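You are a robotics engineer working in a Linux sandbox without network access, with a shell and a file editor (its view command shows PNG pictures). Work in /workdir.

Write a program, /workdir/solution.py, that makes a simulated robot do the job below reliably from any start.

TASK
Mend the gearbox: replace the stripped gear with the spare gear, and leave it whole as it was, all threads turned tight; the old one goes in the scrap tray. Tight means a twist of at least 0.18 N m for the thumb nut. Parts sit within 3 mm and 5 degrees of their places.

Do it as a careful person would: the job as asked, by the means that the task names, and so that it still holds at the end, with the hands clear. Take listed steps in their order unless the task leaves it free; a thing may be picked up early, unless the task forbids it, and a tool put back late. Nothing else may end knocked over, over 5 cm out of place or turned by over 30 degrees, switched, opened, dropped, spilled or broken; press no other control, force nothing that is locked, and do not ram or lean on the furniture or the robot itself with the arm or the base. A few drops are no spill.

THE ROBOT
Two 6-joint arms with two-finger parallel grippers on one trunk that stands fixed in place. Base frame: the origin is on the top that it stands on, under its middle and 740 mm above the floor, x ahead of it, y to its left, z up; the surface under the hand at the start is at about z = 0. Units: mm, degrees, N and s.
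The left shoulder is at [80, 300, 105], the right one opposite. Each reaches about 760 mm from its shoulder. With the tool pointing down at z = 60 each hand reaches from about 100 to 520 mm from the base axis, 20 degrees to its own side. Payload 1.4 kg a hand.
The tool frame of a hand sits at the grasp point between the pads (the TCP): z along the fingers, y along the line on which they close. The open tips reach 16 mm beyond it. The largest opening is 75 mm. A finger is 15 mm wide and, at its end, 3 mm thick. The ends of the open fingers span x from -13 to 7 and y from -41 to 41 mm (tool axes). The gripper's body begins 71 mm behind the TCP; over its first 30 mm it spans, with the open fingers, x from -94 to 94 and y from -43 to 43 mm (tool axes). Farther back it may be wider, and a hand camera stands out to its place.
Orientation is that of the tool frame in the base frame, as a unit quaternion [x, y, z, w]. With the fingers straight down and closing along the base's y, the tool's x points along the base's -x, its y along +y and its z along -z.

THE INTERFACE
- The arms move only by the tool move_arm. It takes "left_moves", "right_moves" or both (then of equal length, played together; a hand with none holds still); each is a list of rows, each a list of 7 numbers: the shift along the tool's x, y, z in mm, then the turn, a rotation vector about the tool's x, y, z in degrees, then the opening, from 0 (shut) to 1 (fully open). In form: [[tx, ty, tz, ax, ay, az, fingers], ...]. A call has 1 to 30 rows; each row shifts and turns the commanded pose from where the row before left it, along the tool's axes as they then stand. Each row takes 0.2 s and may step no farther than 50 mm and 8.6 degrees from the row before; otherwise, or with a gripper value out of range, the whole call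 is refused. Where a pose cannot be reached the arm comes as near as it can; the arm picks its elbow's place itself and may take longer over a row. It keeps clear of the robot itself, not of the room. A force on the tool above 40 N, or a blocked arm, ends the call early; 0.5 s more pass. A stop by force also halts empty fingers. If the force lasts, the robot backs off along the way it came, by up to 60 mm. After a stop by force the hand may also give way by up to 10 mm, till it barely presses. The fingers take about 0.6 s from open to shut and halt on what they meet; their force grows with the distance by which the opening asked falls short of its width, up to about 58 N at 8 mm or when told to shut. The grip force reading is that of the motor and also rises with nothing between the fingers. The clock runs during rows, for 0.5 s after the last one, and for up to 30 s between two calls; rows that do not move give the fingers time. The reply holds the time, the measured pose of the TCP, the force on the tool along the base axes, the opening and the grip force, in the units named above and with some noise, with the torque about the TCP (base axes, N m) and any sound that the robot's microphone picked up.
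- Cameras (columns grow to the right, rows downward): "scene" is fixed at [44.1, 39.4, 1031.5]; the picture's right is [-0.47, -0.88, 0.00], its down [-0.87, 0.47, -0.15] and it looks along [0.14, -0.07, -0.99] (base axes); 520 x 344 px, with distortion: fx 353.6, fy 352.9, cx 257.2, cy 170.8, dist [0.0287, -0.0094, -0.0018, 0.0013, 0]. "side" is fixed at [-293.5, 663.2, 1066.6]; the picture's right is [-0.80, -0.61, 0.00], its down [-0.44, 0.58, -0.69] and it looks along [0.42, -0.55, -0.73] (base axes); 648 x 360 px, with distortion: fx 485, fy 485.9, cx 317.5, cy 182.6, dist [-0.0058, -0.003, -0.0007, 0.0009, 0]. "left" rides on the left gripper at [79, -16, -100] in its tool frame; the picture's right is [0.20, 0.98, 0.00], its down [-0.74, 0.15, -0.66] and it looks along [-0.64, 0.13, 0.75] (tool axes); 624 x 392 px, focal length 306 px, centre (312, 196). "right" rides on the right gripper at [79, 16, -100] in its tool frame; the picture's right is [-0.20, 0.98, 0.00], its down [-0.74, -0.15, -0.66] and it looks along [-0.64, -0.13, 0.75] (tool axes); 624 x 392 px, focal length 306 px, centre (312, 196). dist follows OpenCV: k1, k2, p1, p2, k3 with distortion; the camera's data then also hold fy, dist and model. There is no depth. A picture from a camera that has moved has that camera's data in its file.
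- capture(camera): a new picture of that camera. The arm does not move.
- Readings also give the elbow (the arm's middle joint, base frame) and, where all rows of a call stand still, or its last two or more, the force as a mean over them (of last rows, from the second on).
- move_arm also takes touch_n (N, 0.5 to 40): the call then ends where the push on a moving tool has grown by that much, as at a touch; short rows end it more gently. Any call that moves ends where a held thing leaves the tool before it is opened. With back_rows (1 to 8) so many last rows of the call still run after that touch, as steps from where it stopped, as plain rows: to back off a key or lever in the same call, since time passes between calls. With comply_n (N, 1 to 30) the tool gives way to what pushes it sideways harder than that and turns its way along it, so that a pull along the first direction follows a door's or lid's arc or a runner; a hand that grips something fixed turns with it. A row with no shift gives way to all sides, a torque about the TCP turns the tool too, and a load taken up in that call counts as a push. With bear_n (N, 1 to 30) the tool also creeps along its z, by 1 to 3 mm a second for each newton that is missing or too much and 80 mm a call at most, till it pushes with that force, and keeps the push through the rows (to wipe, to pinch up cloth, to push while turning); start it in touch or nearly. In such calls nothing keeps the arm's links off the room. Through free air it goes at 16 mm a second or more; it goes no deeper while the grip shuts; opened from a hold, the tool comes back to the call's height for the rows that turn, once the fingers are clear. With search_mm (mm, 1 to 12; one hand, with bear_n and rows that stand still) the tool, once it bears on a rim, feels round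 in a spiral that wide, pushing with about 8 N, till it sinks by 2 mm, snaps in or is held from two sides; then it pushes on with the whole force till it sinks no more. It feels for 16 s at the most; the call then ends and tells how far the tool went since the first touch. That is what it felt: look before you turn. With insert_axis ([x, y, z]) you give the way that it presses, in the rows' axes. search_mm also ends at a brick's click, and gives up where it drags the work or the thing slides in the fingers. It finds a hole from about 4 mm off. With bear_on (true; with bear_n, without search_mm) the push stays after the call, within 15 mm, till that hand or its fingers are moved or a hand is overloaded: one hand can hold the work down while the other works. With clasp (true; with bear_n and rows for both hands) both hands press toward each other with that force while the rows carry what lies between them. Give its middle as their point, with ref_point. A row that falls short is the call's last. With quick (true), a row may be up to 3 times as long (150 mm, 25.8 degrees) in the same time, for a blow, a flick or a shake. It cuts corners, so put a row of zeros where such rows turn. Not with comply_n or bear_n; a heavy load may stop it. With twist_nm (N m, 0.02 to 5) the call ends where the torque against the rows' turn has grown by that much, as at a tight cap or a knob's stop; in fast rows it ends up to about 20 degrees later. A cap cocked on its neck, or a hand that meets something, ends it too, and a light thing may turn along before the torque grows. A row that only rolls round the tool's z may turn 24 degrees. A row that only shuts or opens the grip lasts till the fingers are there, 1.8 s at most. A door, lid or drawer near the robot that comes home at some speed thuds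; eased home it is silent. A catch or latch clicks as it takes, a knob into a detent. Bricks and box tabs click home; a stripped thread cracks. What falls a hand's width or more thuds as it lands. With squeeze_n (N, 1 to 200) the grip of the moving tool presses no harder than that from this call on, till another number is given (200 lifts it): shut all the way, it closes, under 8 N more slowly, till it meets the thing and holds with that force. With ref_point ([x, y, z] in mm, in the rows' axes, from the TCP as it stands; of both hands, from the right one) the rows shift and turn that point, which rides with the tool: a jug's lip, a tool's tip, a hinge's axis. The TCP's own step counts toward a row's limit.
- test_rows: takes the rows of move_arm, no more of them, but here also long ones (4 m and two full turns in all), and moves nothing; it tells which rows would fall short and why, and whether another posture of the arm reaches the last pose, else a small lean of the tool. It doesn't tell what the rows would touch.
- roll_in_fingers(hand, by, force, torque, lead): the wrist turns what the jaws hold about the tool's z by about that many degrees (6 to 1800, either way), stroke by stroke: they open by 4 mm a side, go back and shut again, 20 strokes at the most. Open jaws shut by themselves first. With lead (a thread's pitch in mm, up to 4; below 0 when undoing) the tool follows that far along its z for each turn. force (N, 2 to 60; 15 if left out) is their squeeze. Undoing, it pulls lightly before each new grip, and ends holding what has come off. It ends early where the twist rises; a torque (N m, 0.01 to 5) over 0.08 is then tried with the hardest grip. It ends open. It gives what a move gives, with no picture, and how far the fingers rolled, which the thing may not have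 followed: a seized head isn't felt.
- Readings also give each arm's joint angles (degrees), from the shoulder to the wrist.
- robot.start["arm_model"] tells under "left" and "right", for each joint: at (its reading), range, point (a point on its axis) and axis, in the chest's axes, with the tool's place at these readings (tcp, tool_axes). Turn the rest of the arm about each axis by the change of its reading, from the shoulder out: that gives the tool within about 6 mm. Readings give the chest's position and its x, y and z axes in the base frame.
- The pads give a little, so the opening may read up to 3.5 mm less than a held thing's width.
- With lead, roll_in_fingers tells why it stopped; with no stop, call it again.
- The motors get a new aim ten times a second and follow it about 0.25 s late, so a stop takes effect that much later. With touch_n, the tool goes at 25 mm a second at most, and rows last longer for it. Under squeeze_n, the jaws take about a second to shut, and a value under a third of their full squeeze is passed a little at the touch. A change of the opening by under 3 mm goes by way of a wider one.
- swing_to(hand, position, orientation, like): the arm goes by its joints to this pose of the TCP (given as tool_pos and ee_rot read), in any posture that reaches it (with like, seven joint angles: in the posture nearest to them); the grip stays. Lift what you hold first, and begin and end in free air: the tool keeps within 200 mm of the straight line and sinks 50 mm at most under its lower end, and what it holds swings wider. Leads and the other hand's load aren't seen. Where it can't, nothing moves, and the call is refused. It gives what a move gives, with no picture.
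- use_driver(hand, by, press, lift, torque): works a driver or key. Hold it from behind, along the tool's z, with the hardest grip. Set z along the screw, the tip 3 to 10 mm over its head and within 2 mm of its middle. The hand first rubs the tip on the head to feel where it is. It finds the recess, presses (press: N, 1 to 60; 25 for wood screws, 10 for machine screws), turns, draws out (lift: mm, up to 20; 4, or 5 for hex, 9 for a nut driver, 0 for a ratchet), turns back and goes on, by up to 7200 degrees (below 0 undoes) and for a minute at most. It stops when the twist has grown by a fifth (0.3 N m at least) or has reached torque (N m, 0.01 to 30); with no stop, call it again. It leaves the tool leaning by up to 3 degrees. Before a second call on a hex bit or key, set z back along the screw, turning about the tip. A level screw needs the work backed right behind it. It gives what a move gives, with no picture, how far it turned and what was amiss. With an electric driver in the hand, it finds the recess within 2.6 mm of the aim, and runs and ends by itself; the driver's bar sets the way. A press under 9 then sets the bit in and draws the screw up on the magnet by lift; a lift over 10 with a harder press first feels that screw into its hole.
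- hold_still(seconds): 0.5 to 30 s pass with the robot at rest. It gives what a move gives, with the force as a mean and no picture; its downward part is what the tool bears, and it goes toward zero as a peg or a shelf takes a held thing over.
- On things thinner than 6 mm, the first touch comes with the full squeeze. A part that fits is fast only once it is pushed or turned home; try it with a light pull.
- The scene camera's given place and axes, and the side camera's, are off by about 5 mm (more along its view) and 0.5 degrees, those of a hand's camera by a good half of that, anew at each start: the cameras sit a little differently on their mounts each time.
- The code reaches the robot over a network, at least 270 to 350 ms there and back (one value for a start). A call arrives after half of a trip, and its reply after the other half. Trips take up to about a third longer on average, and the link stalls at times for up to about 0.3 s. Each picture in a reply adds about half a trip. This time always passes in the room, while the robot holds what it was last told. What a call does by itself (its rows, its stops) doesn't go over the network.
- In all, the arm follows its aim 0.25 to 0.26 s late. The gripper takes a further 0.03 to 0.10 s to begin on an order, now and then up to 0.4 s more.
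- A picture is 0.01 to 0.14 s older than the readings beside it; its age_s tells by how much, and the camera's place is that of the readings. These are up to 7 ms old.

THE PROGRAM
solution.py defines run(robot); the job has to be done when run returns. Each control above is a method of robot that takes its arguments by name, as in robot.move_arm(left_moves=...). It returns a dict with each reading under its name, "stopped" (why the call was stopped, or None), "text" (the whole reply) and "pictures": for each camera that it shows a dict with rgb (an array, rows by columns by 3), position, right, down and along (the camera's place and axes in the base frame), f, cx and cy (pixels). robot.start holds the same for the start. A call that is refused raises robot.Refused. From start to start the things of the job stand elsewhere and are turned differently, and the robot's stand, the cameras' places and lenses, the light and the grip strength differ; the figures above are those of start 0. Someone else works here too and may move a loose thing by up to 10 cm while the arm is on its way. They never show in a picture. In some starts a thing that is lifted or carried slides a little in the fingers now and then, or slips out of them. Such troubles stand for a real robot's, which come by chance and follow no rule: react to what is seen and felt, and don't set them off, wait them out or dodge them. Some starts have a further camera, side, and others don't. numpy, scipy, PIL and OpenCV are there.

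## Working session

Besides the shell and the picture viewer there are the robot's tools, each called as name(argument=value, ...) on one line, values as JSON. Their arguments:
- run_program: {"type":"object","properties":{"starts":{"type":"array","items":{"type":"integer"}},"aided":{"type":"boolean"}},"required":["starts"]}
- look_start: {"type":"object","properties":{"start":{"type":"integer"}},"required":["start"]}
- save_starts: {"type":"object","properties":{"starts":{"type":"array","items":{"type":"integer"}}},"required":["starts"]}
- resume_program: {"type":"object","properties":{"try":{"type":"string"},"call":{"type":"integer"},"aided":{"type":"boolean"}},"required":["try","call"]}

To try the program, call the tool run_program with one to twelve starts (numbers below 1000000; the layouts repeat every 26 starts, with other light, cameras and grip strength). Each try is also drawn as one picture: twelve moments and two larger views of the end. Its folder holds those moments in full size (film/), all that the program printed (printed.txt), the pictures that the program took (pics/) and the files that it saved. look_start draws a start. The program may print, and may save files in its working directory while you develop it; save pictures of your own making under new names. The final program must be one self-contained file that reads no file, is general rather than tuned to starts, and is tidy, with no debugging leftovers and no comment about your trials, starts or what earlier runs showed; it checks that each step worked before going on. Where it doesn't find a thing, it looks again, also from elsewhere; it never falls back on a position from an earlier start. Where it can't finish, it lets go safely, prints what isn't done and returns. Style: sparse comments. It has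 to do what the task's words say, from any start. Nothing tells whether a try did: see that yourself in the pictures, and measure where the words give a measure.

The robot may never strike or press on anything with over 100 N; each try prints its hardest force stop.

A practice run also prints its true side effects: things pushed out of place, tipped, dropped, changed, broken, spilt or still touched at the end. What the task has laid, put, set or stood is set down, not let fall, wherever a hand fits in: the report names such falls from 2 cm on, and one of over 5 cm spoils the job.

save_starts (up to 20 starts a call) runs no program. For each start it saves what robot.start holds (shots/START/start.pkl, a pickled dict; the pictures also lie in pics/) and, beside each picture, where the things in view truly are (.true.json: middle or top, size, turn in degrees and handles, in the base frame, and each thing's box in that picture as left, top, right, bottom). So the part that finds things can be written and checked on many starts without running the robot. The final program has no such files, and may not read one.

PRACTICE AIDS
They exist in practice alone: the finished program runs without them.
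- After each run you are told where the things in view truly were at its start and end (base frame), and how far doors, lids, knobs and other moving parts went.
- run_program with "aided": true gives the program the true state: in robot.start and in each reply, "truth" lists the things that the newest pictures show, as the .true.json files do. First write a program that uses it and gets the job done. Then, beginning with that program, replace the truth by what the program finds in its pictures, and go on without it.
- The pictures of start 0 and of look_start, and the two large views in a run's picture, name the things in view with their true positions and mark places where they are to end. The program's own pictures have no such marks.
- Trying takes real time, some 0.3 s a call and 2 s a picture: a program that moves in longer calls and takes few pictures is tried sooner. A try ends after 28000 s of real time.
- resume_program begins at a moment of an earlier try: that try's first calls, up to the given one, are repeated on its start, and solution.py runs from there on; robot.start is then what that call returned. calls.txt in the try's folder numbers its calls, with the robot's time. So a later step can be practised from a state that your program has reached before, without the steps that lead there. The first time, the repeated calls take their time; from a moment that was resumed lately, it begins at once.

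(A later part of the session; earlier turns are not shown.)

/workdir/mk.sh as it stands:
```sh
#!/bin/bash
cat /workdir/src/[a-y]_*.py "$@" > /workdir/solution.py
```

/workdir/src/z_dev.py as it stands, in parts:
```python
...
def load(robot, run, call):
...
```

```bash
cd /workdir; cat src/a_geo.py src/b_vis.py
```

```text
"""Replace the stripped gear of the gearbox. Units are mm, degrees and N; poses are 4x4 matrices."""
from contextlib import suppress
from itertools import cycle

import cv2
import numpy as np
from scipy.spatial.transform import Rotation

inv, norm = np.linalg.inv, np.linalg.norm


class Trouble(Exception):
    """A step cannot be finished."""


class OutOfReach(Trouble):
    pass


# ---------------------------------------------------------------- geometry

def rot(vector):
    return cv2.Rodrigues(np.radians(np.array(vector, float)))[0]


def rotvec(R):
    return Rotation.from_matrix(R).as_rotvec(degrees=True)


def pose(position=(0, 0, 0), R=None):
    T = np.eye(4)
    T[:3, 3] = position
    if R is not None:
        T[:3, :3] = R
    return T


def delta(x):
    return pose(x[:3], rot(x[3:]))


def spin(angle):
    return pose(R=rot([0, 0, angle]))


def raised(T, height):
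    return pose([0, 0, height]) @ T


def apply(T, X):
    return np.asarray(X, float) @ T[:3, :3].T + T[:3, 3]


def gap(A, B):
    """Shift and turn, in base axes, that take pose A to pose B."""
    return np.r_[B[:3, 3] - A[:3, 3], rotvec(B[:3, :3] @ A[:3, :3].T)]


def nudged(T, x):
    return pose(T[:3, 3] + x[:3], rot(x[3:]) @ T[:3, :3])


def bearing(v):
    return np.degrees(np.arctan2(v[1], v[0]))


def wrap(angle, period=360):
    return (angle + period / 2) % period - period / 2


def slant(T):
    return np.degrees(np.arccos(np.clip(T[2, 2], -1, 1)))


def circle(count, start=0):
    angle = np.radians(start + np.arange(count) * 360 / count)
    return np.c_[np.cos(angle), np.sin(angle)]


DOWN = pose(R=np.diag([-1., 1, -1]))


def refine(residual, x, sigma, weight=1, scale=None, rounds=4):
    """Gauss-Newton with a zero-mean prior; with a scale, large residuals count less."""
    for _ in range(rounds):
        r = residual(x)
        J = np.stack([(residual(x + .01 * e) - r) / .01 for e in np.eye(len(x))], 1)
        w = weight * np.ones(len(r))
        if scale:
            w /= (1 + (r / scale) ** 2) ** 2 * 4 * scale ** 2
        H = J.T @ (J * w[:, None]) + np.diag(1 / sigma ** 2)
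        x = x - np.linalg.solve(H, J.T @ (w * r) + x / sigma ** 2)
    return x, H


JOINTS = [0, 1, 3, 4, 5, 6]


class Kinematics:
    def __init__(self, start, side):
        model, chest = start['arm_model'][side], np.array(start['chest position'])
        self.zero, self.limits = np.array(model['at'])[JOINTS], np.array(model['range'])[JOINTS]
        self.points = np.array(model['point'])[JOINTS] + chest
        self.axes = np.array(model['axis'])[JOINTS]
        self.axes /= norm(self.axes, axis=1)[:, None]
        self.tool = pose(model['tcp'] + chest, Rotation.from_matrix(np.array(model['tool_axes']).T).as_matrix())

    def chain(self, q):
        T, axes, points = np.eye(4), [], []
        for axis, point, angle in zip(self.axes, self.points, q - self.zero):
            axes.append(T[:3, :3] @ axis)
            points.append(apply(T, point))
            R = rot(axis * angle)
            T = T @ pose(point - R @ point, R)
        return T @ self.tool, np.array(axes), np.array(points)

    def forward(self, q):
        return self.chain(q)[0]

    def inverse(self, goal, q):
        """Joint angles near q for the pose, or None."""
        for _ in range(30):
            T, axes, points = self.chain(q)
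            error = gap(T, goal)
            if np.abs(error).max() < 1e-3:
                return q
            J = np.vstack([np.radians(np.cross(axes, T[:3, 3] - points).T), axes.T])
            step = np.linalg.solve(J.T @ J + 1e-4 * np.eye(6), J.T @ error)
            q = q + step * min(1, 20 / np.abs(step).max())
        return None

    def margin(self, q):
        return -99 if q is None else np.minimum(q - self.limits[:, 0], self.limits[:, 1] - q).min()


# ---------------------------------------------------------------- models of the things

TABLE, BLUE, DARK, BRASS, STEEL, WHITE, HOLE, OTHER = range(8)
BLUENESS = np.array([-.15, 1, .25, -1, .15, 0, np.nan, np.nan])


class Solid:
    """An upright cylinder of radius a or, with b, a slab of half sides a and b with round corners."""

    def __init__(self, stuff, z0, z1, x, a, b=None, corner=None, hole=0, edges=True):
        self.round = b is None
        b, corner = (a, a) if self.round else (b, corner)
        self.stuff, self.z0, self.z1, self.hole, self.edges = stuff, z0, z1, hole, edges
        self.centre, self.radius = np.array([x, 0.]), corner
        flat = np.array([a - corner, b - corner])
        sides = circle(24)
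        self.normals = np.vstack([np.c_[sides, np.zeros(24)], [[0, 0, 1], [0, 0, -1]]])
        self.offsets = np.r_[sides @ self.centre + np.abs(sides) @ flat + corner, z1, -z0]
        count = 4 * max(4, int(corner))
        outward = [circle(count, 180 / count)[:count if corner > 1 else 0]]
        rim = [np.sign(outward[0]) * flat + corner * outward[0]]
        for axis, half, length in ((np.array([0, 1]), b, flat[0]), (np.array([1, 0]), a, flat[1])):
            along = np.linspace(-length, length, int(length / 1.5) + 2)[1:-1, None] * axis[::-1]
            for sign in (1, -1):
                rim.append(along + sign * half * axis)
                outward.append(np.tile(sign * axis, (len(along), 1)))
        self.rim, self.outward = np.vstack(rim) + self.centre, np.vstack(outward)

    def lines(self, eye):
        """Points on the edges as seen from the eye, and the edges' directions there."""
        def level(points, outward, z):
            return np.c_[points, np.full(len(points), z), -outward[:, 1], outward[:, 0], np.zeros(len(points))]
        rows = [level(self.rim, self.outward, z) for z in (self.z1, self.z0)]
        if self.round:
            towards = eye[:2] - self.centre
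            spread = np.degrees(np.arccos(min(1, self.radius / norm(towards))))
            for angle in (bearing(towards) + spread, bearing(towards) - spread):
                x, y = self.centre + self.radius * circle(1, angle)[0]
                rows.append([[x, y, z, 0, 0, 1] for z in np.linspace(self.z0, self.z1, 8)[1:-1]])
        if self.hole:
            rows.append(level(self.centre + self.hole * circle(12), circle(12), self.z1))
        return np.vstack(rows)

    def hit(self, eye, rays):
        rate = rays @ self.normals.T
        t = (self.offsets - self.normals @ eye) / np.where(np.abs(rate) < 1e-9, 1e-9, rate)
        enter, leave = np.where(rate < 0, t, -np.inf).max(1), np.where(rate >= 0, t, np.inf).min(1)
        enter = np.where((enter < leave) & (enter > 0), enter, np.inf)
        stuff = np.full(len(rays), self.stuff)
        if self.hole:
            X = eye + rays * np.minimum(enter, 1e4)[:, None]
            stuff[(norm(X[:, :2] - self.centre, axis=1) < self.hole) & (X[:, 2] > self.z1 - .01)] = HOLE
        return enter, stuff


# Gearbox frame: origin on the table under the plate's middle, x from the pinion to the output gear.
STUDS, GEAR_SHAFT, OUTPUT_SHAFT = (-72, 72), -10.75, 27.05
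DECK, PLATE_SEAT, NUT_SEAT, STUD_TOP, SHAFT_TOP = 52, 81.7, 85.5, 94, 87.5


def nut_model(x=0, z=0):
    return [Solid(BRASS, z + 5.5, z + 13.6, x, 12.55, hole=3.4), Solid(OTHER, z, z + 5.5, x, 7, edges=False)]


def plate_model(x=0, z=0):
    """The origin is under the bush of the gear that is to be replaced."""
    bushes = [Solid(BRASS, z + 3.8, z + 13, x + u, 8.75, hole=3.2) for u in (0, OUTPUT_SHAFT - GEAR_SHAFT)]
    return [Solid(BLUE, z, z + 3.8, x - GEAR_SHAFT, 83.8, 13.85, 7)] + bushes


def gear_model(x=0, z=0):
    return [Solid(OTHER, z + 9, z + 17, x, 24, edges=False), Solid(OTHER, z, z + 28, x, 8.5, edges=False)]


TEETH, ROOT, WHEEL_TOP = 30, 20.63, 17
GEAR_BORE = [Solid(WHITE, WHEEL_TOP, 28, 0, 8.5, hole=3.2), Solid(WHITE, 9, WHEEL_TOP, 0, 26, edges=False)]


def tray_model():
    return [Solid(BRASS, 0, 28, 0, 60, 50, 10)]


def frame_model():
    solids = [Solid(DARK, 0, 4.5, 0, 96, 40.2, .5), Solid(BLUE, 48.3, DECK, 0, 86.1, 32, 7)]
    bulk = [(DECK, 60, OUTPUT_SHAFT, 28.5), (DECK, 80, OUTPUT_SHAFT, 8), (DECK, 69, -44, 12)]
    bulk += [(DECK, SHAFT_TOP, x, 3) for x in (GEAR_SHAFT, OUTPUT_SHAFT)]
    for x in STUDS:
        bulk += [(DECK, PLATE_SEAT, x, 6), (PLATE_SEAT, STUD_TOP, x, 3)]
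        solids.append(Solid(DARK, 5, 47, x, 7, 18, .5, edges=False))
    return solids + [Solid(OTHER, *shape, edges=False) for shape in bulk]


# In the tool frame, y counted from the pad: the fingers' hulls, and their outlines as the hand camera sees them.
FINGER_HULLS = [
    np.array([[8, 0, 13.5], [8, 2.3, 13.5], [3, -1.2, 14.5], [-6, -1.5, 11], [-6, 2, 11], [8, 6.8, -13], [8, 0, -13],
              [-25, 0, -13], [-25, 7, -13]]),
    np.array([[8, 6.8, -13], [8, 0, -13], [-25, 0, -13], [-25, 7, -13], [8, 23.5, -52], [8, 25, -60], [8, 3, -60],
              [-70, 1, -62], [-70, 20, -62]])]
FINGER_OUTLINES = np.array([
    [[-40.1, .72, -28.93], [-8.81, -1.06, 7.97], [3.35, -.92, 13.78], [7.67, .09, 13.02], [7.79, 1.74, 12.76],
     [7.65, 6.52, -13.54], [7.86, 18.37, -42.18]],
    [[-40.1, .83, -28.92], [-4.46, -1.14, 10.92], [3.39, -.42, 13.61], [7.47, .11, 12.86], [7.94, 1.86, 12.83],
     [7.83, 6.6, -13.41], [7.98, 18.47, -42.15]]])


# ---------------------------------------------------------------- pictures

def sample(image, pixels):
    count = pixels.size // 2
    grid = np.resize(pixels.astype(np.float32), (count // 512 + 1, 512, 2))
    values = cv2.remap(image, grid, None, cv2.INTER_LINEAR, borderMode=cv2.BORDER_REPLICATE)
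    return values.reshape(grid.size // 2, -1)[:count].reshape(pixels.shape[:-1] + image.shape[2:])


def given_pose(picture):
    axes = np.c_[picture['right'], picture['down'], picture['along']]
    return pose(picture['position'], Rotation.from_matrix(axes).as_matrix())


GRID_STEP = 2
GRID = np.moveaxis(np.mgrid[-100:700:GRID_STEP, -700:700:GRID_STEP], 0, -1)

# Tests on log(blue / red), log(green / red) and log(brightness), each less the table's.
COLOURS = dict(
    any=lambda b, g, light: True,
    bare=lambda b, g, light: (np.abs(b) < .045) & (np.abs(g) < .028) & (light > -.7),
    white=lambda b, g, light: (b > .055) & (b < .22) & (np.abs(g - .03) < .06) & (light > -.6),
    blue_and_brass=lambda b, g, light: (b > .35) | (b < -.25) & (g > .7 * b),
    red=lambda b, g, light: (g < -.4) & (g < .7 * b),
    brass=lambda b, g, light: (b < -.25) & (g > .36 * b),
    brown=lambda b, g, light: (b < -.25) & (g < .3 * b) & (g > .7 * b))


def cells(points):
    index = np.round((np.asarray(points)[..., :2] - GRID[0, 0]) / GRID_STEP).astype(int)
    return tuple(np.moveaxis(np.clip(index, 0, np.array(GRID.shape[:2]) - 1), -1, 0))


def disc(diameter):
    return cv2.getStructuringElement(cv2.MORPH_ELLIPSE, (int(diameter / GRID_STEP) | 1,) * 2)


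def contours(plan):
    return cv2.findContours(plan, cv2.RETR_EXTERNAL, cv2.CHAIN_APPROX_SIMPLE)[0]


class Match:
    """A fitted model: its parameters, their information matrix, and the share of its edge points found."""

    def __init__(self, x, information=None, share=0., count=0):
        self.x, self.information, self.share, self.count, self.enough = x, information, share, count, .6

    def __bool__(self):
        return bool(self.share > self.enough and self.count >= 15)


class View:
    """A picture and its camera's pose. A scene is a list of solids with their poses in the camera's frame."""

    def __init__(self, picture, place=None, table=None):
        self.place = given_pose(picture) if place is None else place
        self.focal = np.array([picture['f'], picture.get('fy', picture['f'])])
        self.middle = np.array([picture['cx'], picture['cy']]) - .5
        self.lens = picture.get('dist')
        self.rgb = picture['rgb'].astype(np.float32)
        r, g, b = cv2.split(cv2.GaussianBlur(self.rgb, (0, 0), .7))
        self.cues = np.dstack([np.clip((b - r) / (r + g + b + 20) / .3, -1, 1), np.log(r + g + b + 30)])
        r, g, b = np.log([r + 8, g + 8, b + 8])
        self.tint, self.table = np.dstack([b - r, g - r, (r + g + b) / 3]), table
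        self.mask = np.ones(r.shape, np.uint8)
        self.mask[3:-3, 3:-3] = 0

    def pixels(self, T, X):
        Y = apply(T, X)
        p = Y[..., :2] / np.maximum(Y[..., 2:], 1)
        if self.lens is not None:
            k1, k2, p1, p2, k3 = self.lens
            r2 = np.minimum((p ** 2).sum(-1, keepdims=True), 1.5)
            p = p * (1 + r2 * (k1 + r2 * (k2 + r2 * k3)) + 2 * (p @ [[p2], [p1]])) + r2 * [p2, p1]
        return p * self.focal + self.middle

    def hidden(self, pixels):
        column, row = np.moveaxis(np.clip(np.round(pixels), 0, np.array(self.mask.shape[::-1]) - 1).astype(int), -1, 0)
        return self.mask[row, column] > 0

    def hide_hand(self, mount, width):
        half, sign = width / 2, np.sign(mount[1, 3])
        hulls = [(hull + [0, half, 0]) * [1, k, 1] for hull in FINGER_HULLS for k in (1, -1)]
        for ys, zs in (((-half - 25, 38 - half), (-59, -80)), ((-45, half + 22), (-67, -85))):
            hulls.append([[x, sign * y, z] for x in (7, -60) for y in ys for z in zs])
        hand = np.zeros_like(self.mask)
        for hull in hulls:
            cv2.fillConvexPoly(hand, cv2.convexHull(np.round(self.pixels(inv(mount), hull)).astype(np.int32)), 1)
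        hand[int(.93 * len(hand)):] = 1
        self.mask |= cv2.dilate(hand, np.ones((3, 3), np.uint8))

    def tints(self, points, z):
        """The tints of these points at this height, and whether they are in sight."""
        X = np.concatenate([points, np.full(points.shape[:-1] + (1,), z)], -1)
        p = self.pixels(inv(self.place), X)
        return sample(self.tint, p), ~self.hidden(p) & ((X - self.place[:3, 3]) @ self.place[:3, 2] > 20)

    def table_tint(self):
        """The commonest tint in front of the robot."""
        tints, seen = self.tints(np.mgrid[100:340:12, -330:330:12].reshape(2, -1).T, 0)
        tints = tints[seen]
        votes = (np.abs(tints[:, None] - tints) < [.03, .02, .5]).all(2)
        return np.median(tints[votes[votes.sum(1).argmax()]], 0)

    def plan(self, colour, z):
        """Where on the GRID this colour is seen, were everything at this height."""
        tints, seen = self.tints(GRID, z)
        return (COLOURS[colour](*np.moveaxis(tints - self.table, -1, 0)) & seen).astype(np.uint8)

    def patches(self, colour, z, length, width, tolerance=.25):
        """Poses of the patches of about this size that show this colour and have bare table round them."""
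        own, bare, found = self.plan(colour, z), self.plan('bare', z), []
        other = self.plan('any', z) - bare
        for plan, crack, neck in ((own, width / 4, 6), (own, 0, 6), (own, 0, .7 * width), (other, 0, 6), (other, 0, .7 * width)):
            joined = cv2.morphologyEx(plan, cv2.MORPH_CLOSE, disc(crack))
            cv2.drawContours(joined, contours(joined), -1, 1, cv2.FILLED)
            for contour in contours(cv2.morphologyEx(joined, cv2.MORPH_OPEN, disc(neck))):
                points = GRID[contour[:, 0, 1], contour[:, 0, 0]].astype(np.float32)
                centre, (a, b), angle = cv2.minAreaRect(points)
                a, b, angle = (a, b, angle) if a > b else (b, a, angle + 90)
                misfit = np.abs(np.log(np.array([a + GRID_STEP, b + GRID_STEP]) / [length, width])).max()
                new = all(norm(T[:2, 3] - centre) > width / 2 for T in found)
                if new and misfit < tolerance and cv2.contourArea(points) > .55 * a * b:
                    T, ring = pose([*centre, 0]) @ spin(angle), np.c_[circle(40) * [a, b], np.zeros(40)]
                    around = cells(apply(T, ring * (.6 + 12 / np.array([a, b, 1]))))
                    within = cells(apply(T, np.vstack([ring * share for share in (.15, .3, .42)])))
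                    if bare[around].mean() > .3 and own[within].mean() > .15:
                        found.append(T)
        return found

    def cast(self, scene, pixels):
        """Depth and stuff at these pixels."""
        rays = np.c_[(pixels - self.middle) / self.focal, np.ones(len(pixels))]
        depth, stuff = np.full(len(rays), np.inf), np.full(len(rays), TABLE)
        for solids, T in scene:
            eye, turned = inv(T)[:3, 3], rays @ T[:3, :3]
            for solid in solids:
                distance, found = solid.hit(eye, turned)
                nearer = distance < depth
                depth[nearer], stuff[nearer] = distance[nearer], found[nearer]
        return depth, stuff

    def across(self, T, lines):
        """Pixels of edge points, and the directions across the edges."""
        p = self.pixels(T, lines[:, :3])
        along = self.pixels(T, lines[:, :3] + .1 * lines[:, 3:]) - p
        return p, along[:, ::-1] * [1, -1] / (norm(along, axis=1)[:, None] + 1e-12)

    def outline(self, solids, T, others):
        """The model's edge points that are in sight, and the step in blueness or brightness due at each."""
        lines = np.vstack([solid.lines(inv(T)[:3, 3]) for solid in solids if solid.edges])
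        (p, n), z = self.across(T, lines), apply(T, lines[:, :3])[:, 2]
        keep = (z > 20) & ~(self.hidden(p) | self.hidden(p + 2 * n) | self.hidden(p - 2 * n))
        lines, p, n, z = lines[keep], p[keep], n[keep], z[keep]
        depth, stuff = self.cast([(solids, T), *others], np.vstack([p + k * n for k in (0, -.6, .6, -2.5, 2.5)]))
        _, before, after, well_before, well_after = stuff.reshape(5, -1)
        change = np.nan_to_num(BLUENESS[after] - BLUENESS[before])
        step = np.c_[np.sign(change) * (np.abs(change) >= .7), np.zeros(len(p))]
        for dark, light in ((DARK, TABLE), (HOLE, BRASS), (HOLE, WHITE), (DARK, WHITE)):
            step[:, 1] += 1. * ((before == dark) & (after == light)) - ((after == dark) & (before == light))
        keep = (depth[:len(p)] > z - 1.5) & (before == well_before) & (after == well_after) & step.any(1)
        return lines[keep], step[keep]

    def edges(self, p, n, step, reach):
        """The picture's edges nearest to these pixels, and how clear they are."""
        t = np.arange(-reach, reach + .01, .5)
        P, half = p[:, None] + t[:, None] * n[:, None], 1.25 * n[:, None]
        rise = ((sample(self.cues, P + half) - sample(self.cues, P - half)) * step[:, None]).sum(2) * ~self.hidden(P)
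        best = (rise * (1 - .35 * (t / reach) ** 2)).argmax(1)
        clear = np.clip((rise[np.arange(len(p)), best] - .08) / .2, 0, 1)
        p, t = p + t[best][:, None] * n, np.arange(-3, 3.01, .25)
        colours = sample(self.rgb, p[:, None] + t[:, None] * n[:, None])
        profile = (colours * (colours[:, -7:].mean(1) - colours[:, :7].mean(1))[:, None]).sum(2)
        slope = (profile[:, 4:] - profile[:, :-4])[:, 3:-3]
        weight = np.clip(slope - .5 * slope.max(1)[:, None], 0, None)
        return p + (weight @ t[5:-5] / (weight.sum(1) + 1e-6))[:, None] * n, clear

    def roots(self, T, others, reach):
        """Like edges, for a gear's root circle: where the pattern of the teeth begins."""
        outward = circle(TEETH)
        lines = np.c_[ROOT * outward, np.full(TEETH, WHEEL_TOP), outward[:, ::-1] * [-1, 1], np.zeros(TEETH)]
        radii = ROOT + np.arange(-reach / 2 - 1.5, reach / 2 + 1.51, .125)
        around = circle(8 * TEETH)[(8 * np.arange(TEETH)[:, None] + np.arange(-7, 8)) % (8 * TEETH)]
        X = radii[:, None, None] * around[:, None]
        P = self.pixels(T, np.concatenate([X, np.full(X.shape[:-1] + (1,), WHEEL_TOP)], -1))
        colours = sample(self.rgb, P)
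        wave = np.exp(1j * np.pi / 4 * np.arange(-7, 8)) * (8 - np.abs(np.arange(-7, 8))) / 32
        strength = norm(np.einsum('krac,a->krc', colours, wave), axis=2) / (norm(colours.mean((1, 2)), axis=1) + 20)[:, None]
        rise = strength[:, 12:] - strength[:, :-12] - .5 * strength[:, :-12]
        best = rise.argmax(1)[:, None] + np.arange(13)
        slope = np.clip(np.diff(np.take_along_axis(strength, best, 1)), 0, None) ** 2 + 1e-12
        radius = (slope * (radii[best[:, 1:]] - .0625)).sum(1) / slope.sum(1)
        found = self.pixels(T, np.c_[radius[:, None] * outward, lines[:, 2]])
        depth = self.cast([([Solid(OTHER, WHEEL_TOP, 28, 0, 8.5)], T), *others], self.pixels(T, lines[:, :3]))[0]
        keep = (depth > apply(T, lines[:, :3])[:, 2]) & ~self.hidden(P[:, len(radii) // 2 - 8::8, 2:-2][:, :4]).any((1, 2))
        return lines[keep], found[keep], np.clip((rise.max(1) - .01) / .03, 0, 1)[keep]

    def trace(self, lines, step, T, reach):
        return (lines, *self.edges(*self.across(T, lines), step, reach))

    def snap(self, trace, place, x, sigma, stages):
        """Change the pose place(x) till the model's edge points lie where trace(pose, reach) finds them."""
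        for reach, scale in stages:
            lines, found, clear = trace(place(x), reach)
            if len(lines) < 10:
                return Match(x)
            n = self.across(place(x), lines)[1]

            def residual(y):
                return ((self.pixels(place(y), lines[:, :3]) - found) * n).sum(1)
            x, information = refine(residual, x, sigma, clear, scale)
        good = (np.abs(residual(x)) < 1) & (clear > .3)
        return Match(x, information, good.mean(), good.sum())

    def fit_gear(self, place, sigma, reach, others=(), tries=(np.zeros(6),)):
        def trace(T, span):
            bore = self.trace(*self.outline(GEAR_BORE, T, others), T, min(span, 4))
            return [np.concatenate(both) for both in zip(bore, self.roots(T, others, span))]
        stages = ((reach, reach / 2), (7, 3), (5, 2), (3, 1.2), (2, .8), (2, .7))
        return max((self.snap(trace, place, x, np.array(sigma, float), stages) for x in tries), key=lambda m: m.count)

    def fit(self, solids, place, sigma, reach, others=(), tries=(np.zeros(6),)):
        """Fit the model at place(x); it may lie up to reach pixels from where one of the tries puts it."""
        sigma = np.array(sigma, float)
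        lines, step = self.outline(solids, place(tries[0]), others)
        if len(lines) < 10:
            return Match(tries[0])
        lines, step = lines[::len(lines) // 200 + 1], step[::len(lines) // 200 + 1]
        cues, span = cv2.GaussianBlur(self.cues, (0, 0), 1.5), 2 * np.arange(-(reach // 2), reach // 2 + 1)
        shifts, results = np.stack(np.meshgrid(span, span), -1).reshape(-1, 1, 2), []
        for x in tries:
            p, n = self.across(place(x), lines)
            rise = ((sample(cues, p + shifts + 2.5 * n) - sample(cues, p + shifts - 2.5 * n)) * step).sum(2)
            score = (np.clip(rise, -.3, .6) * ~self.hidden(p + shifts)).mean(1)
            results.append((score.max(), x, p + shifts[score.argmax()]))
        _, x, found = max(results, key=lambda result: result[0])
        x, _ = refine(lambda y: (self.pixels(place(y), lines[:, :3]) - found).ravel(), x, sigma, .01)
        stages = ((7, 4), (5, 2.5), (3, 1.5), (2, .8), (2, .7))
        return self.snap(lambda T, span: self.trace(*self.outline(solids, T, others), T, span), place, x, sigma, stages)

    def fit_mount(self, mount, width):
        """The hand camera's true place on the gripper, from the fingers' outlines."""
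        lines, sign = [], np.sign(mount[1, 3])
        for corners, k in zip(FINGER_OUTLINES, (sign, -sign)):
            corners = (corners + [0, width / 2, 0]) * [1, k, 1]
            for a, b, count in zip(corners, corners[1:], (24, 3, 0, 2, 12, 14)):
                lines += [[*(a + (b - a) * (.08 + .84 * (i + .5) / count)), *(k * (b - a) / norm(b - a))]
                          for i in range(count)]
        lines = np.array(lines)
        shifts = np.mgrid[-6:6.1:.75, -6:6.1:.75, -14:14.1:1.5].reshape(3, -1).T
        p, n = self.pixels(pose(), apply(inv(mount), lines[:, :3]) - shifts[:, None]), self.across(inv(mount), lines)[1]
        light = cv2.GaussianBlur(self.cues[..., 1], (0, 0), 1.5)
        score = np.clip(sample(light, p + 2 * n) - sample(light, p - 2 * n), -.2, .4).mean(1)
        step = np.tile([0, 1.], (len(lines), 1))
        return self.snap(lambda T, span: self.trace(lines, step, T, span), lambda x: inv(mount @ delta(x)),
                         np.r_[shifts[score.argmax()], 0, 0, 0], np.array([3, 3, 6, .15, .15, .15]),
                         ((5, 2), (3, 1), (2, .5)))
```

```bash
cd /workdir; cat src/z_dev.py; cat src/zz_drop.py; cat lg.py; cat ed.py; cat calls.py
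```

```text
import pickle, os, sys, time, traceback
np.set_printoptions(precision=2, suppress=True, linewidth=200)
LOG = []; TXT = []
class Spy:
    def __init__(s, robot):
        s.r = robot; s.start = robot.start; s.Refused = robot.Refused; s.calls = 0; s.truth = robot.start.get('truth'); s.clock = robot.start['clock']
    def __getattr__(s, name):
        def call(**kw):
            r = getattr(s.r, name)(**kw); s.calls += 1; s.clock = r.get('clock', s.clock)
            if r.get('truth'): s.truth = r['truth']
            e = dict(call=s.calls, name=name, kw=kw, r={k: v for k, v in r.items() if k != 'pictures'}, where=[f.name for f in traceback.extract_stack()[-16:-1] if f.name != 'g'])
            if r.get('pictures'): e['r']['pictures'] = {k: dict(p, rgb=cv2.imencode('.png', p['rgb'])[1]) for k, p in r['pictures'].items()}
            j = JOB[0]
            if j and j.hand:
                h = next((h for h in j.hands if h.side == kw.get('camera')), j.hand)
                if name == 'capture': e.update(tool=h.tool, mount=h.mount, width=h.width, table=h.table, box=j.box, hold=h.hold, held=h.held and j.things.index(h.held), parts=[(p.pose, p.fitted) for p in j.things])
            LOG.append(e)
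            extra = [l for l in r['text'].split('\n') if l and not l.startswith(('left_', 'right_', 'chest', 'clock', 'stops so', 'right joints', 'left joints'))]
            if extra and name not in ('capture', 'test_rows'): (say if any(w in str(extra) for w in ('twist', 'torque grew', 'left the tool')) else loud)('  !!', extra)
            return r
        return call
JOB = [None]; SPY = [None]; real_print = print
def say(*a): TXT.append(' '.join(map(str, (f'[{SPY[0].calls} {SPY[0].clock:.0f}s]', *a))))
def loud(*a):
    if not SPY[0]: return real_print(*a)
    say(*a); real_print(TXT[-1][:150])
print = loud
def true(name, near=None):
    ts = [t for t in SPY[0].truth or [] if t['name'] == name]
    if near is not None: ts.sort(key=lambda t: norm(np.array(t['centre'][:2]) - near[:2]))
    return ts and (ts[0]['centre'], ts[0]['yaw'], ts[0]['tilt'])
def trace(cls, name, show, before=None):
    f = getattr(cls, name)
    def g(self, *a, **k):
        if before and SPY[0]: before(self, *a, **k)
        r = f(self, *a, **k); s = SPY[0] and show(self, r, *a, **k)
        if s is not None: say(name, *s)
        return r
    g.__name__ = name
    setattr(cls, name, g)
def snapshot(job):
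    ix = lambda o, L: next((i for i, p in enumerate(L) if p is o), None)
    return pickle.dumps(dict(hands=[{k: v for k, v in h.__dict__.items() if k not in ('kin', 'robot', 'reply', 'held')} | dict(kin=h.kin.__dict__, held=ix(h.held, job.things), reply={k: v for k, v in h.reply.items() if k != 'pictures'}) for h in job.hands],
        hand=ix(job.hand, job.hands), parts=[{k: v for k, v in p.__dict__.items() if k not in ('model', 'solids')} for p in job.things], rest={k: v for k, v in job.__dict__.items() if isinstance(v, (np.ndarray, int, float, str, tuple))} | dict(cameras=job.cameras)))
def save(job):
    os.makedirs('states', exist_ok=True); import zlib
    open(f'states/{SPY[0].calls}.pkl', 'wb').write(zlib.compress(snapshot(job))); STATES[SPY[0].calls] = zlib.compress(snapshot(job))
STATES = {}
def load(robot, run, call):
    import zlib
    st = pickle.loads(zlib.decompress(pickle.load(open(f'/workdir/runs/{run}/states.pkl', 'rb'))[call])); shot = pickle.load(open('/workdir/shots/0/start.pkl', 'rb'))
    class R: start = shot
    job = Job(R); job.robot = robot
    for h, d in zip(job.hands, st['hands']):
        h.kin.__dict__.update(d.pop('kin')); h.__dict__.update(d); h.robot = robot; h.held = None if h.held is None else job.things[h.held]
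    job.hand = None if st['hand'] is None else job.hands[st['hand']]
    for p, d in zip(job.things, st['parts']): p.__dict__.update({k: v for k, v in d.items() if k not in ('patch', 'width', 'grip')})
    job.__dict__.update(st['rest'])
    return job
def save(job):
    import zlib; STATES[SPY[0].calls] = zlib.compress(snapshot(job))
def dump():
    pickle.dump(LOG, open('log.pkl', 'wb')); pickle.dump(STATES, open('states.pkl', 'wb')); open('trace.txt', 'w').write('\n'.join(TXT) + '\n')
def begin(label):
    def before(s, *a, **k): save(s); say('==', label, *[p.name for p in a if isinstance(p, Thing)])
    return before
for name in ('remove', 'scrap', 'install', 'fasten', 'recover', 'park', 'find', 'screw'): trace(Job, name, lambda *a, **k: None, begin(name))
trace(Job, 'sight', lambda s, r, *a, **k: (f'{r[1].share:.2f} {r[1].count}', r[1].x))
trace(Job, 'measure', lambda s, r, p, *a, **k: (p.name, bool(r), f'{r.share:.2f} {r.count}', r.x, *([] if p.pose is None else [p.pose[:3, 3], f'tilt {slant(p.pose):.1f}', true(p.name, p.pose[:3, 3])])))
trace(Hand, 'settle', lambda s, r, *a, **k: (f'{r:.2f}', s.lag))
trace(Hand, 'check_camera', lambda s, r: (s.mount[:3, 3], s.table))
trace(Job, 'close_on', lambda s, r, p: (p.name, s.hand.width, s.hand.reading('grasp_force'), s.hand.hold[:3, 3]))
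trace(Job, 'stroke', lambda s, r, n, *a, **k: s.hand.held and ((s.hand.tool @ s.hand.hold)[:3, 3] - n.pose[:3, 3], s.hand.reading('wrist_force'), s.hand.reading('wrist_torque')[2], s.hand.width))
trace(Job, 'pull_off', lambda s, r, n, h: (r, (s.hand.tool @ s.hand.hold)[:3, 3] - n.pose[:3, 3], true('thumb nut', n.pose[:3, 3])))
trace(Job, 'tighten', lambda s, r, n, h: (r, round(h), round(s.hand.heading(s.hand.tool)), s.hand.reading('wrist_torque')[2], n.pose[2, 3].round(1)))
trace(Job, 'push', lambda s, r, h: (r, round(h), s.height().round(1), s.hand.reading('wrist_force')))
trace(Job, 'thread_on', lambda s, r, *a: (s.height().round(1), s.hand.reading('wrist_force')))
trace(Job, 'lower', lambda s, r, *a: (s.height().round(1), s.hand.reading('wrist_force'), s.hand.tool[:3, 3], f'{slant(s.hand.tool @ DOWN):.0f}'))
trace(Job, 'free_spot', lambda s, r, p, *a: (r, s.room()[cells(r)]))
trace(Job, 'approach', lambda s, r, p: (p.pose[:2, 3], r))
trace(Job, 'survey', lambda s, r: (s.box[:2, 3], bearing(s.box[:2, 0]).round(1), s.spare.pose[:2, 3], s.tray.pose[:2, 3], s.hand.errors))
def run(robot):
    robot = SPY[0] = Spy(robot); job = JOB[0] = Job(robot)
    try: job.mend(); loud('end')
    finally: dump()


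import random
DROPS = dict(armed=None, rows=None, done=set(), chance=1.)
def _close(self, r, p):
    key = (self.things.index(p), DROPS.get('step'))
    if key not in DROPS['done'] and DROPS['armed'] is None and WANT(self, p):
        DROPS['armed'] = (key, random.randint(3, 30))
trace(Job, 'close_on', _close)
for _n in ('remove', 'scrap', 'install', 'fasten'):
    trace(Job, _n, lambda *a, **k: None, (lambda n: lambda s, *a: DROPS.update(step=n, armed=None))(_n))
_play = Hand.play
def play(self, aims, opening=None, **o):
    if self.held and not self.held.fitted and DROPS['armed'] and len(aims) > 0 and not opening:
        key, k = DROPS['armed']
        if k < len(aims):
            DROPS['armed'] = None; DROPS['done'].add(key)
            aims = list(aims[:k + 4]); aims += [aims[-1]] * (k + 4 - len(aims))
            robot, name, w = self.robot, self.held.name, self.width
            class Once:
                Refused = robot.Refused
                def move_arm(s, **kw):
                    rows = kw[self.side + '_moves']
                    if len(aims) <= 30 or len(rows) < 30:
                        for row in rows[-4:-2]: row[6] = (w + 4) / 75
                    return robot.move_arm(**kw)
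            self.robot = Once()
            try: _play(self, aims, opening, **o); self.robot = robot; _play(self, [aims[-1]] * 3)
            finally:
                self.robot = robot; robot.hold_still(seconds=2); robot.capture(camera='scene')
                loud('DROP', name, key[1], self.tool[:3, 3].round(), [(t['centre'], t['tilt']) for t in robot.truth if t['name'] == name])
            return
        DROPS['armed'] = (key, k - len(aims))
    return _play(self, aims, opening, **o)
Hand.play = play
def WANT(job, part): return True
_run = run
def run(robot):
    random.seed(int(robot.start['pictures']['scene']['rgb'].sum())); _run(robot)
import pickle, cv2, numpy as np
def log(run):
    L = pickle.load(open(f'/workdir/runs/{run}/log.pkl','rb'))
    for e in L:
        for p in e['r'].get('pictures', {}).values(): p['rgb'] = cv2.imdecode(p['rgb'], 1)
    return L
def pics(L): return {e['call']: e for e in L if e['name']=='capture'}
def pic(e): return e['r']['pictures'][e['kw']['camera']]
def sheet(ims, cols, name='v/a.png', labels=None):
    h=max(i.shape[0] for i in ims); w=max(i.shape[1] for i in ims); rows=-(-len(ims)//cols)
    out=np.zeros((rows*h, cols*w,3),np.uint8)
    for k,i in enumerate(ims):
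        out[k//cols*h:k//cols*h+i.shape[0], k%cols*w:k%cols*w+i.shape[1]]=i[:,:,::-1]
        if labels: cv2.putText(out,str(labels[k]),(k%cols*w+4,k//cols*h+16),0,.55,(0,0,255),2)
    cv2.imwrite('/workdir/'+name,out)
if __name__=='__main__':
    import sys
    P=pics(log(sys.argv[1]))
    if len(sys.argv)==2: print([(k,e['where'][-3:]) for k,e in P.items()])
    else: 
        ks=[int(k) for k in sys.argv[2:]]; sheet([pic(P[k])['rgb'] for k in ks], 3 if len(ks)>4 else 2, labels=ks)
def sub(f, a, b):
    s=open(f).read(); assert s.count(a)==1, (f, a, s.count(a)); open(f,'w').write(s.replace(a,b))
def between(f, a, b, new):
    s=open(f).read(); i=s.index(a); j=s.index(b, i); open(f,'w').write(s[:i]+new+s[j:])
J='src/d_job.py'; H='src/c_hand.py'; V='src/b_vis.py'; G='src/a_geo.py'; Z='src/z_dev.py'
import lg, sys, pickle
L=pickle.load(open(f'/workdir/runs/{sys.argv[1]}/log.pkl','rb')); a,b=int(sys.argv[2]),int(sys.argv[3]); name=sys.argv[4] if len(sys.argv)>4 else None
for e in L[a-1:b]:
    side='right' if 'right_moves' in e['kw'] else 'left'; r=e['r']
    if e['name']=='capture': print(e['call'],'capture',e['kw']['camera']); continue
    print(e['call'], '/'.join(w for w in e['where'] if w not in ('through','play','attempt','mend','run'))[-40:], len(e['kw'].get(side+'_moves',[])), r.get(side+'_tool_pos'), r.get(side+'_joint angles'), 'w',r.get(side+'_width'), r.get(side+'_grasp_force'), r.get(side+'_wrist_force'), r.get(side+'_wrist_torque')[2], *[(t['centre'],t['yaw'],t['tilt']) for t in r.get('truth',[]) if name and name in t['name']])
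```

```bash
cd /workdir; awk '{printf "%s:%s%s ", $1, $2, ($4=="capture"?"C":($4=="test_rows"?"T":""))} END{print ""}' runs/025_start403/calls.txt | fold -w 220 | tail -12; tail -3 runs/025_start403/calls.txt; cat src/zz_t.py; cat t11.py
```

```text
 255:456.3 256:456.6C 257:460.2 258:460.5C 259:461.2T 260:463.1 261:463.3C 262:465.1 263:465.4C 264:466.9 265:467.8 266:468.1C 267:469.3 268:470.3 269:471.9 270:473.5 271:473.8C 272:477.8 273:478.1C 274:479.4 275:480.4 2
76:481.4 277:481.8C 278:483.1 279:484.1 280:484.4C 281:486.0 282:487.2 283:488.4 284:489.4 285:490.4 286:491.6 287:493.0 288:494.2 289:495.8 290:497.2 291:498.9 292:500.5 293:501.9 294:502.1C 295:505.8 296:506.1C 297:506
.6T 298:508.4 299:508.7C 300:510.5 301:511.5 302:512.5 303:513.5 304:513.8C 305:515.1 306:516.1 307:517.1 308:517.5C 309:519.2 310:520.8 311:521.2C 312:524.8 313:525.1C 314:526.7 315:527.7 316:528.0C 317:529.4 318:530.5 
319:531.5 320:532.6 321:532.9C 322:534.4 323:535.7 324:536.9 325:538.2 326:539.4 327:540.6 328:543.9 329:544.9 330:546.0 331:549.5 332:551.2 333:555.0 334:556.0 335:557.2 336:560.5 337:562.0 338:566.6 339:567.6 340:568.8
 341:572.2 342:573.8 343:577.7 344:578.7 345:579.9 346:583.3 347:584.3 348:585.9 349:589.3 350:590.3 351:591.6 352:595.0 353:596.0 354:597.7 355:602.3 356:603.2 357:604.5 358:607.9 359:609.5 360:613.3 361:614.3 362:615.5
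 363:619.0 364:620.0 365:621.6 366:625.8 367:626.9 368:628.1 369:631.5 370:633.1 371:636.5 372:637.5 373:638.7 374:642.2 375:643.8 376:647.6 377:648.6 378:649.8 379:653.3 380:654.9 381:657.8 382:659.3 383:660.4 384:661.4
 385:662.4 386:663.4 387:664.4 388:665.4 389:666.4 390:667.4 391:668.5 392:669.7 393:671.2 394:673.0 395:673.3C 396:676.6 397:676.9C 398:677.5T 399:679.3 400:679.6C 401:681.4 402:681.7C 403:683.3 404:683.6C 405:685.4 406
:687.0 407:687.3C 408:690.4 409:691.8 410:693.1 411:695.6 412:695.9C 413:698.6 414:699.0C 415:705.5 416:705.7C 417:706.4T 418:708.6 419:708.9C 420:710.8 421:711.8 422:712.8 423:713.1C 424:714.4 425:715.5 426:716.4 427:71
7.5 428:718.5 429:719.5 430:720.5 431:720.8C 432:722.0 433:723.0 434:724.1 435:725.1 436:726.1 437:727.1 438:728.1 439:729.7 440:731.3 441:731.6C 442:737.2 443:737.5C 444:738.9 445:739.9 446:741.0 447:741.2C 448:742.6 44
9:743.6 450:743.9C 451:745.6 452:746.8 453:748.0 454:749.2 455:750.4 456:751.6 457:754.0 458:755.0 459:756.2 460:759.6 461:761.4 462:762.6 463:763.6 464:765.0 465:769.2 466:769.5C 467:774.3 468:774.6C 469:775.9 470:777.1
 471:778.7 472:779.9 473:780.9 474:782.3 475:786.5 476:786.8C 477:791.5 478:791.8C 479:793.1 480:794.4 481:795.8 482:797.0 483:798.0 484:799.4 485:803.6 486:803.9C 487:808.6 488:808.9C 489:810.2 490:811.4 491:812.5 492:8
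14.1 493:815.3 494:820.7 495:826.7 
493 815.3 s move_arm
494 820.7 s move_arm
495 826.7 s move_arm


def run(robot):
    robot = SPY[0] = Spy(robot); job = JOB[0] = load(robot, '023_start67', 215)
    try:
        for i, part in enumerate([job.spare, job.nuts[0]] * 7 + [job.plate] * 5):
            try:
                job.fetch(part); h0 = job.hand.hold.copy()
                job.hand.travel(job.over_place(STUD_TOP + 15, job.crosswise))
                job.check_hold(job.sight()[0])
                job.park()
                d = (job.hand.hold - h0)[:3, 3]
                if d[2] > 1.2 or h0[2, 3] > part.grip + 1.5: loud('slide', part.name, i, d, h0[2, 3])
            except Trouble as t:
                robot.capture(camera='scene'); loud(i, t, true(part.name))
                if job.hand.held: job.park()
    finally: dump()
import pickle, glob, sys, numpy as np
for f in sorted(glob.glob(f'runs/{sys.argv[1]}*/log.pkl')):
    L=pickle.load(open(f,'rb')); out=[]
    for e in L:
        if e['name']!='move_arm': continue
        side='right' if 'right_moves' in e['kw'] else 'left'; r=e['r']; rows=e['kw'][side+'_moves']
        if rows[-1][6]==0 and r[side+'_width']>5 and r[side+'_grasp_force']<33: out.append((e['call'], r[side+'_width'], r[side+'_grasp_force'], e['where'][-6:-3]))
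    if out: print(f.split('/')[1], out[:4])
```

```bash
cd /workdir; grep -l "slipped" runs/*/printed.txt | grep -v 020_ | tr '\n' ' '; echo; grep -h -B1 "slipped" $(grep -l "slipped" runs/*/printed.txt | grep -v -e 020_ -e 025_) | cut -c1-200 | head -50; cat t12.py; python - <<'E'
import pickle,numpy as np
s=pickle.load(open('/workdir/shots/0/start.pkl','rb'))
m=s['arm_model']['right']
for k,v in m.items(): print(k, np.round(v,2).tolist() if not isinstance(v,str) else v)
E
```

```text
runs/015_start0/printed.txt runs/015_start1/printed.txt runs/015_start12/printed.txt runs/015_start20/printed.txt runs/015_start22/printed.txt runs/015_start23/printed.txt runs/015_start3/printed.txt runs/015_start4/printed.txt runs/015_start7/printed.txt runs/015_start8/printed.txt runs/016_start39/printed.txt runs/017_start47/printed.txt runs/023_start67/printed.txt runs/024_start67/printed.txt runs/025_start400/printed.txt runs/025_start402/printed.txt runs/025_start403/printed.txt runs/025_start404/printed.txt runs/025_start405/printed.txt 
[322 535s]   !! ['stopped in row 8 (right hand): the held thing left the tool; the commanded pose is now the measured one']
[322 535s] the thumb nut slipped out of the fingers; trying again
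[349 578s]   !! ['stopped in row 8 (right hand): the held thing left the tool; the commanded pose is now the measured one']
[349 578s] the thumb nut slipped out of the fingers; trying again
[373 617s]   !! ['stopped in row 8 (right hand): the held thing left the tool; the commanded pose is now the measured one']
[373 617s] the thumb nut slipped out of the fingers; trying again
[397 657s]   !! ['stopped in row 6 (right hand): the held thing left the tool; the commanded pose is now the measured one']
[397 657s] the thumb nut slipped out of the fingers; trying again
--
[340 594s]   !! ['stopped in row 6 (right hand): the held thing left the tool; the commanded pose is now the measured one']
[340 594s] the thumb nut slipped out of the fingers; trying again
[349 614s]   !! ['stopped in row 7 (right hand): the held thing left the tool; the commanded pose is now the measured one']
[349 614s] the thumb nut slipped out of the fingers; trying again
[359 633s]   !! ['stopped in row 8 (right hand): the held thing left the tool; the commanded pose is now the measured one']
[359 633s] the thumb nut slipped out of the fingers; trying again
[369 652s]   !! ['stopped in row 9 (right hand): the held thing left the tool; the commanded pose is now the measured one']
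[369 652s] the thumb nut slipped out of the fingers; trying again
[380 672s]   !! ['stopped in row 7 (right hand): the held thing left the tool; the commanded pose is now the measured one']
[380 672s] the thumb nut slipped out of the fingers; giving up
--
[313 549s]   !! ['stopped in row 8 (right hand): the held thing left the tool; the commanded pose is now the measured one']
[313 549s] the thumb nut slipped out of the fingers; trying again
[339 591s]   !! ['stopped in row 6 (right hand): the held thing left the tool; the commanded pose is now the measured one']
[339 591s] the thumb nut slipped out of the fingers; trying again
[349 609s]   !! ['stopped in row 9 (right hand): the held thing left the tool; the commanded pose is now the measured one']
[349 609s] the thumb nut slipped out of the fingers; trying again
[358 625s]   !! ['stopped in row 8 (right hand): the held thing left the tool; the commanded pose is now the measured one']
[358 625s] the thumb nut slipped out of the fingers; trying again
[368 642s]   !! ['stopped in row 9 (right hand): the held thing left the tool; the commanded pose is now the measured one']
[368 642s] the thumb nut slipped out of the fingers; giving up
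--
[300 545s]   !! ['stopped in row 9 (right hand): the held thing left the tool; the commanded pose is now the measured one']
[300 545s] the thumb nut slipped out of the fingers; trying again
[328 593s]   !! ['stopped in row 7 (right hand): the held thing left the tool; the commanded pose is now the measured one']
[328 593s] the thumb nut slipped out of the fingers; trying again
--
[447 815s]   !! ['stopped in row 9 (right hand): the held thing left the tool; the commanded pose is now the measured one']
[447 815s] the thumb nut slipped out of the fingers; trying again
[458 836s]   !! ['stopped in row 9 (right hand): the held thing left the tool; the commanded pose is now the measured one']
[458 836s] the thumb nut slipped out of the fingers; trying again
[467 852s]   !! ['stopped in row 9 (right hand): the held thing left the tool; the commanded pose is now the measured one']
[467 852s] the thumb nut slipped out of the fingers; trying again
[493 896s]   !! ['stopped in row 8 (right hand): the held thing left the tool; the commanded pose is now the measured one']
[493 896s] the thumb nut slipped out of the fingers; trying again
[519 941s]   !! ['stopped in row 9 (right hand): the held thing left the tool; the commanded pose is now the measured one']
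[519 941s] the thumb nut slipped out of the fingers; giving up
--
[349 599s]   !! ['stopped in row 8 (left hand): the held thing left the tool; the commanded pose is now the measured one']
[349 599s] the thumb nut slipped out of the fingers; trying again
[359 620s]   !! ['stopped in row 8 (left hand): the held thing left the tool; the commanded pose is now the measured one']
import pickle, glob, sys, numpy as np
names=['nut0','nut1','plate','old','spare','tray']
for f in sorted(glob.glob(f'runs/{sys.argv[1]}*/log.pkl')):
    L=pickle.load(open(f,'rb')); out=[]; prev=None
    for e in L:
        if e['name']!='capture' or 'hold' not in e: continue
        if e['held'] is None: prev=None; continue
        if prev is not None and prev['held']==e['held']:
            d=e['hold'][:3,3]-prev['hold'][:3,3]; a=np.degrees(np.arccos(np.clip(e['hold'][:3,2]@prev['hold'][:3,2],-1,1)))
            if d[2]>1.0 or a>2.5: out.append(f"{prev['call']}:{names[e['held']]} {d.round(1)} {a:.0f}")
        prev=e
    if out: print(f.split('/')[1], *out[:6], sep=' | ')
at [0.33, 26.63, 0.0, 73.71, 81.61, 89.79, 0.48]
range [[-148.0, 173.0], [-88.0, 118.0], [0.0, 0.0], [2.0, 175.0], [-88.0, 88.0], [2.0, 178.0], [-118.0, 118.0]]
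point [[60.0, -300.0, -40.9], [80.0, -299.9, 0.0], [80.0, -299.9, 0.0], [198.3, -299.2, 236.0], [450.1, -297.7, 251.1], [487.1, -297.5, 175.8], [446.4, -297.6, 141.9]]
axis [[0.0, 0.0, 1.0], [-0.01, 1.0, 0.0], [0.0, 0.0, 0.0], [-0.01, 1.0, 0.0], [-0.01, 1.0, 0.0], [-1.0, -0.01, 0.03], [-0.03, 0.0, -1.0]]Traceback (most recent call last):
  File "<stdin>", line 4, in <module>
    return _wrapfunc(a, 'round', decimals=decimals, out=out)
    return _wrapit(obj, method, *args, **kwds)
    result = getattr(arr, method)(*args, **kwds)
numpy._core._exceptions._UFuncOutputCastingError: Cannot cast ufunc 'multiply' output from dtype('float64') to dtype('bool') with casting rule 'same_kind'
```

```bash
cd /workdir; cp solution.py old/final_v1.py; cp -r src old/src_v1; ./mk.sh src/z_dev.py
```

```text
(no output)
```

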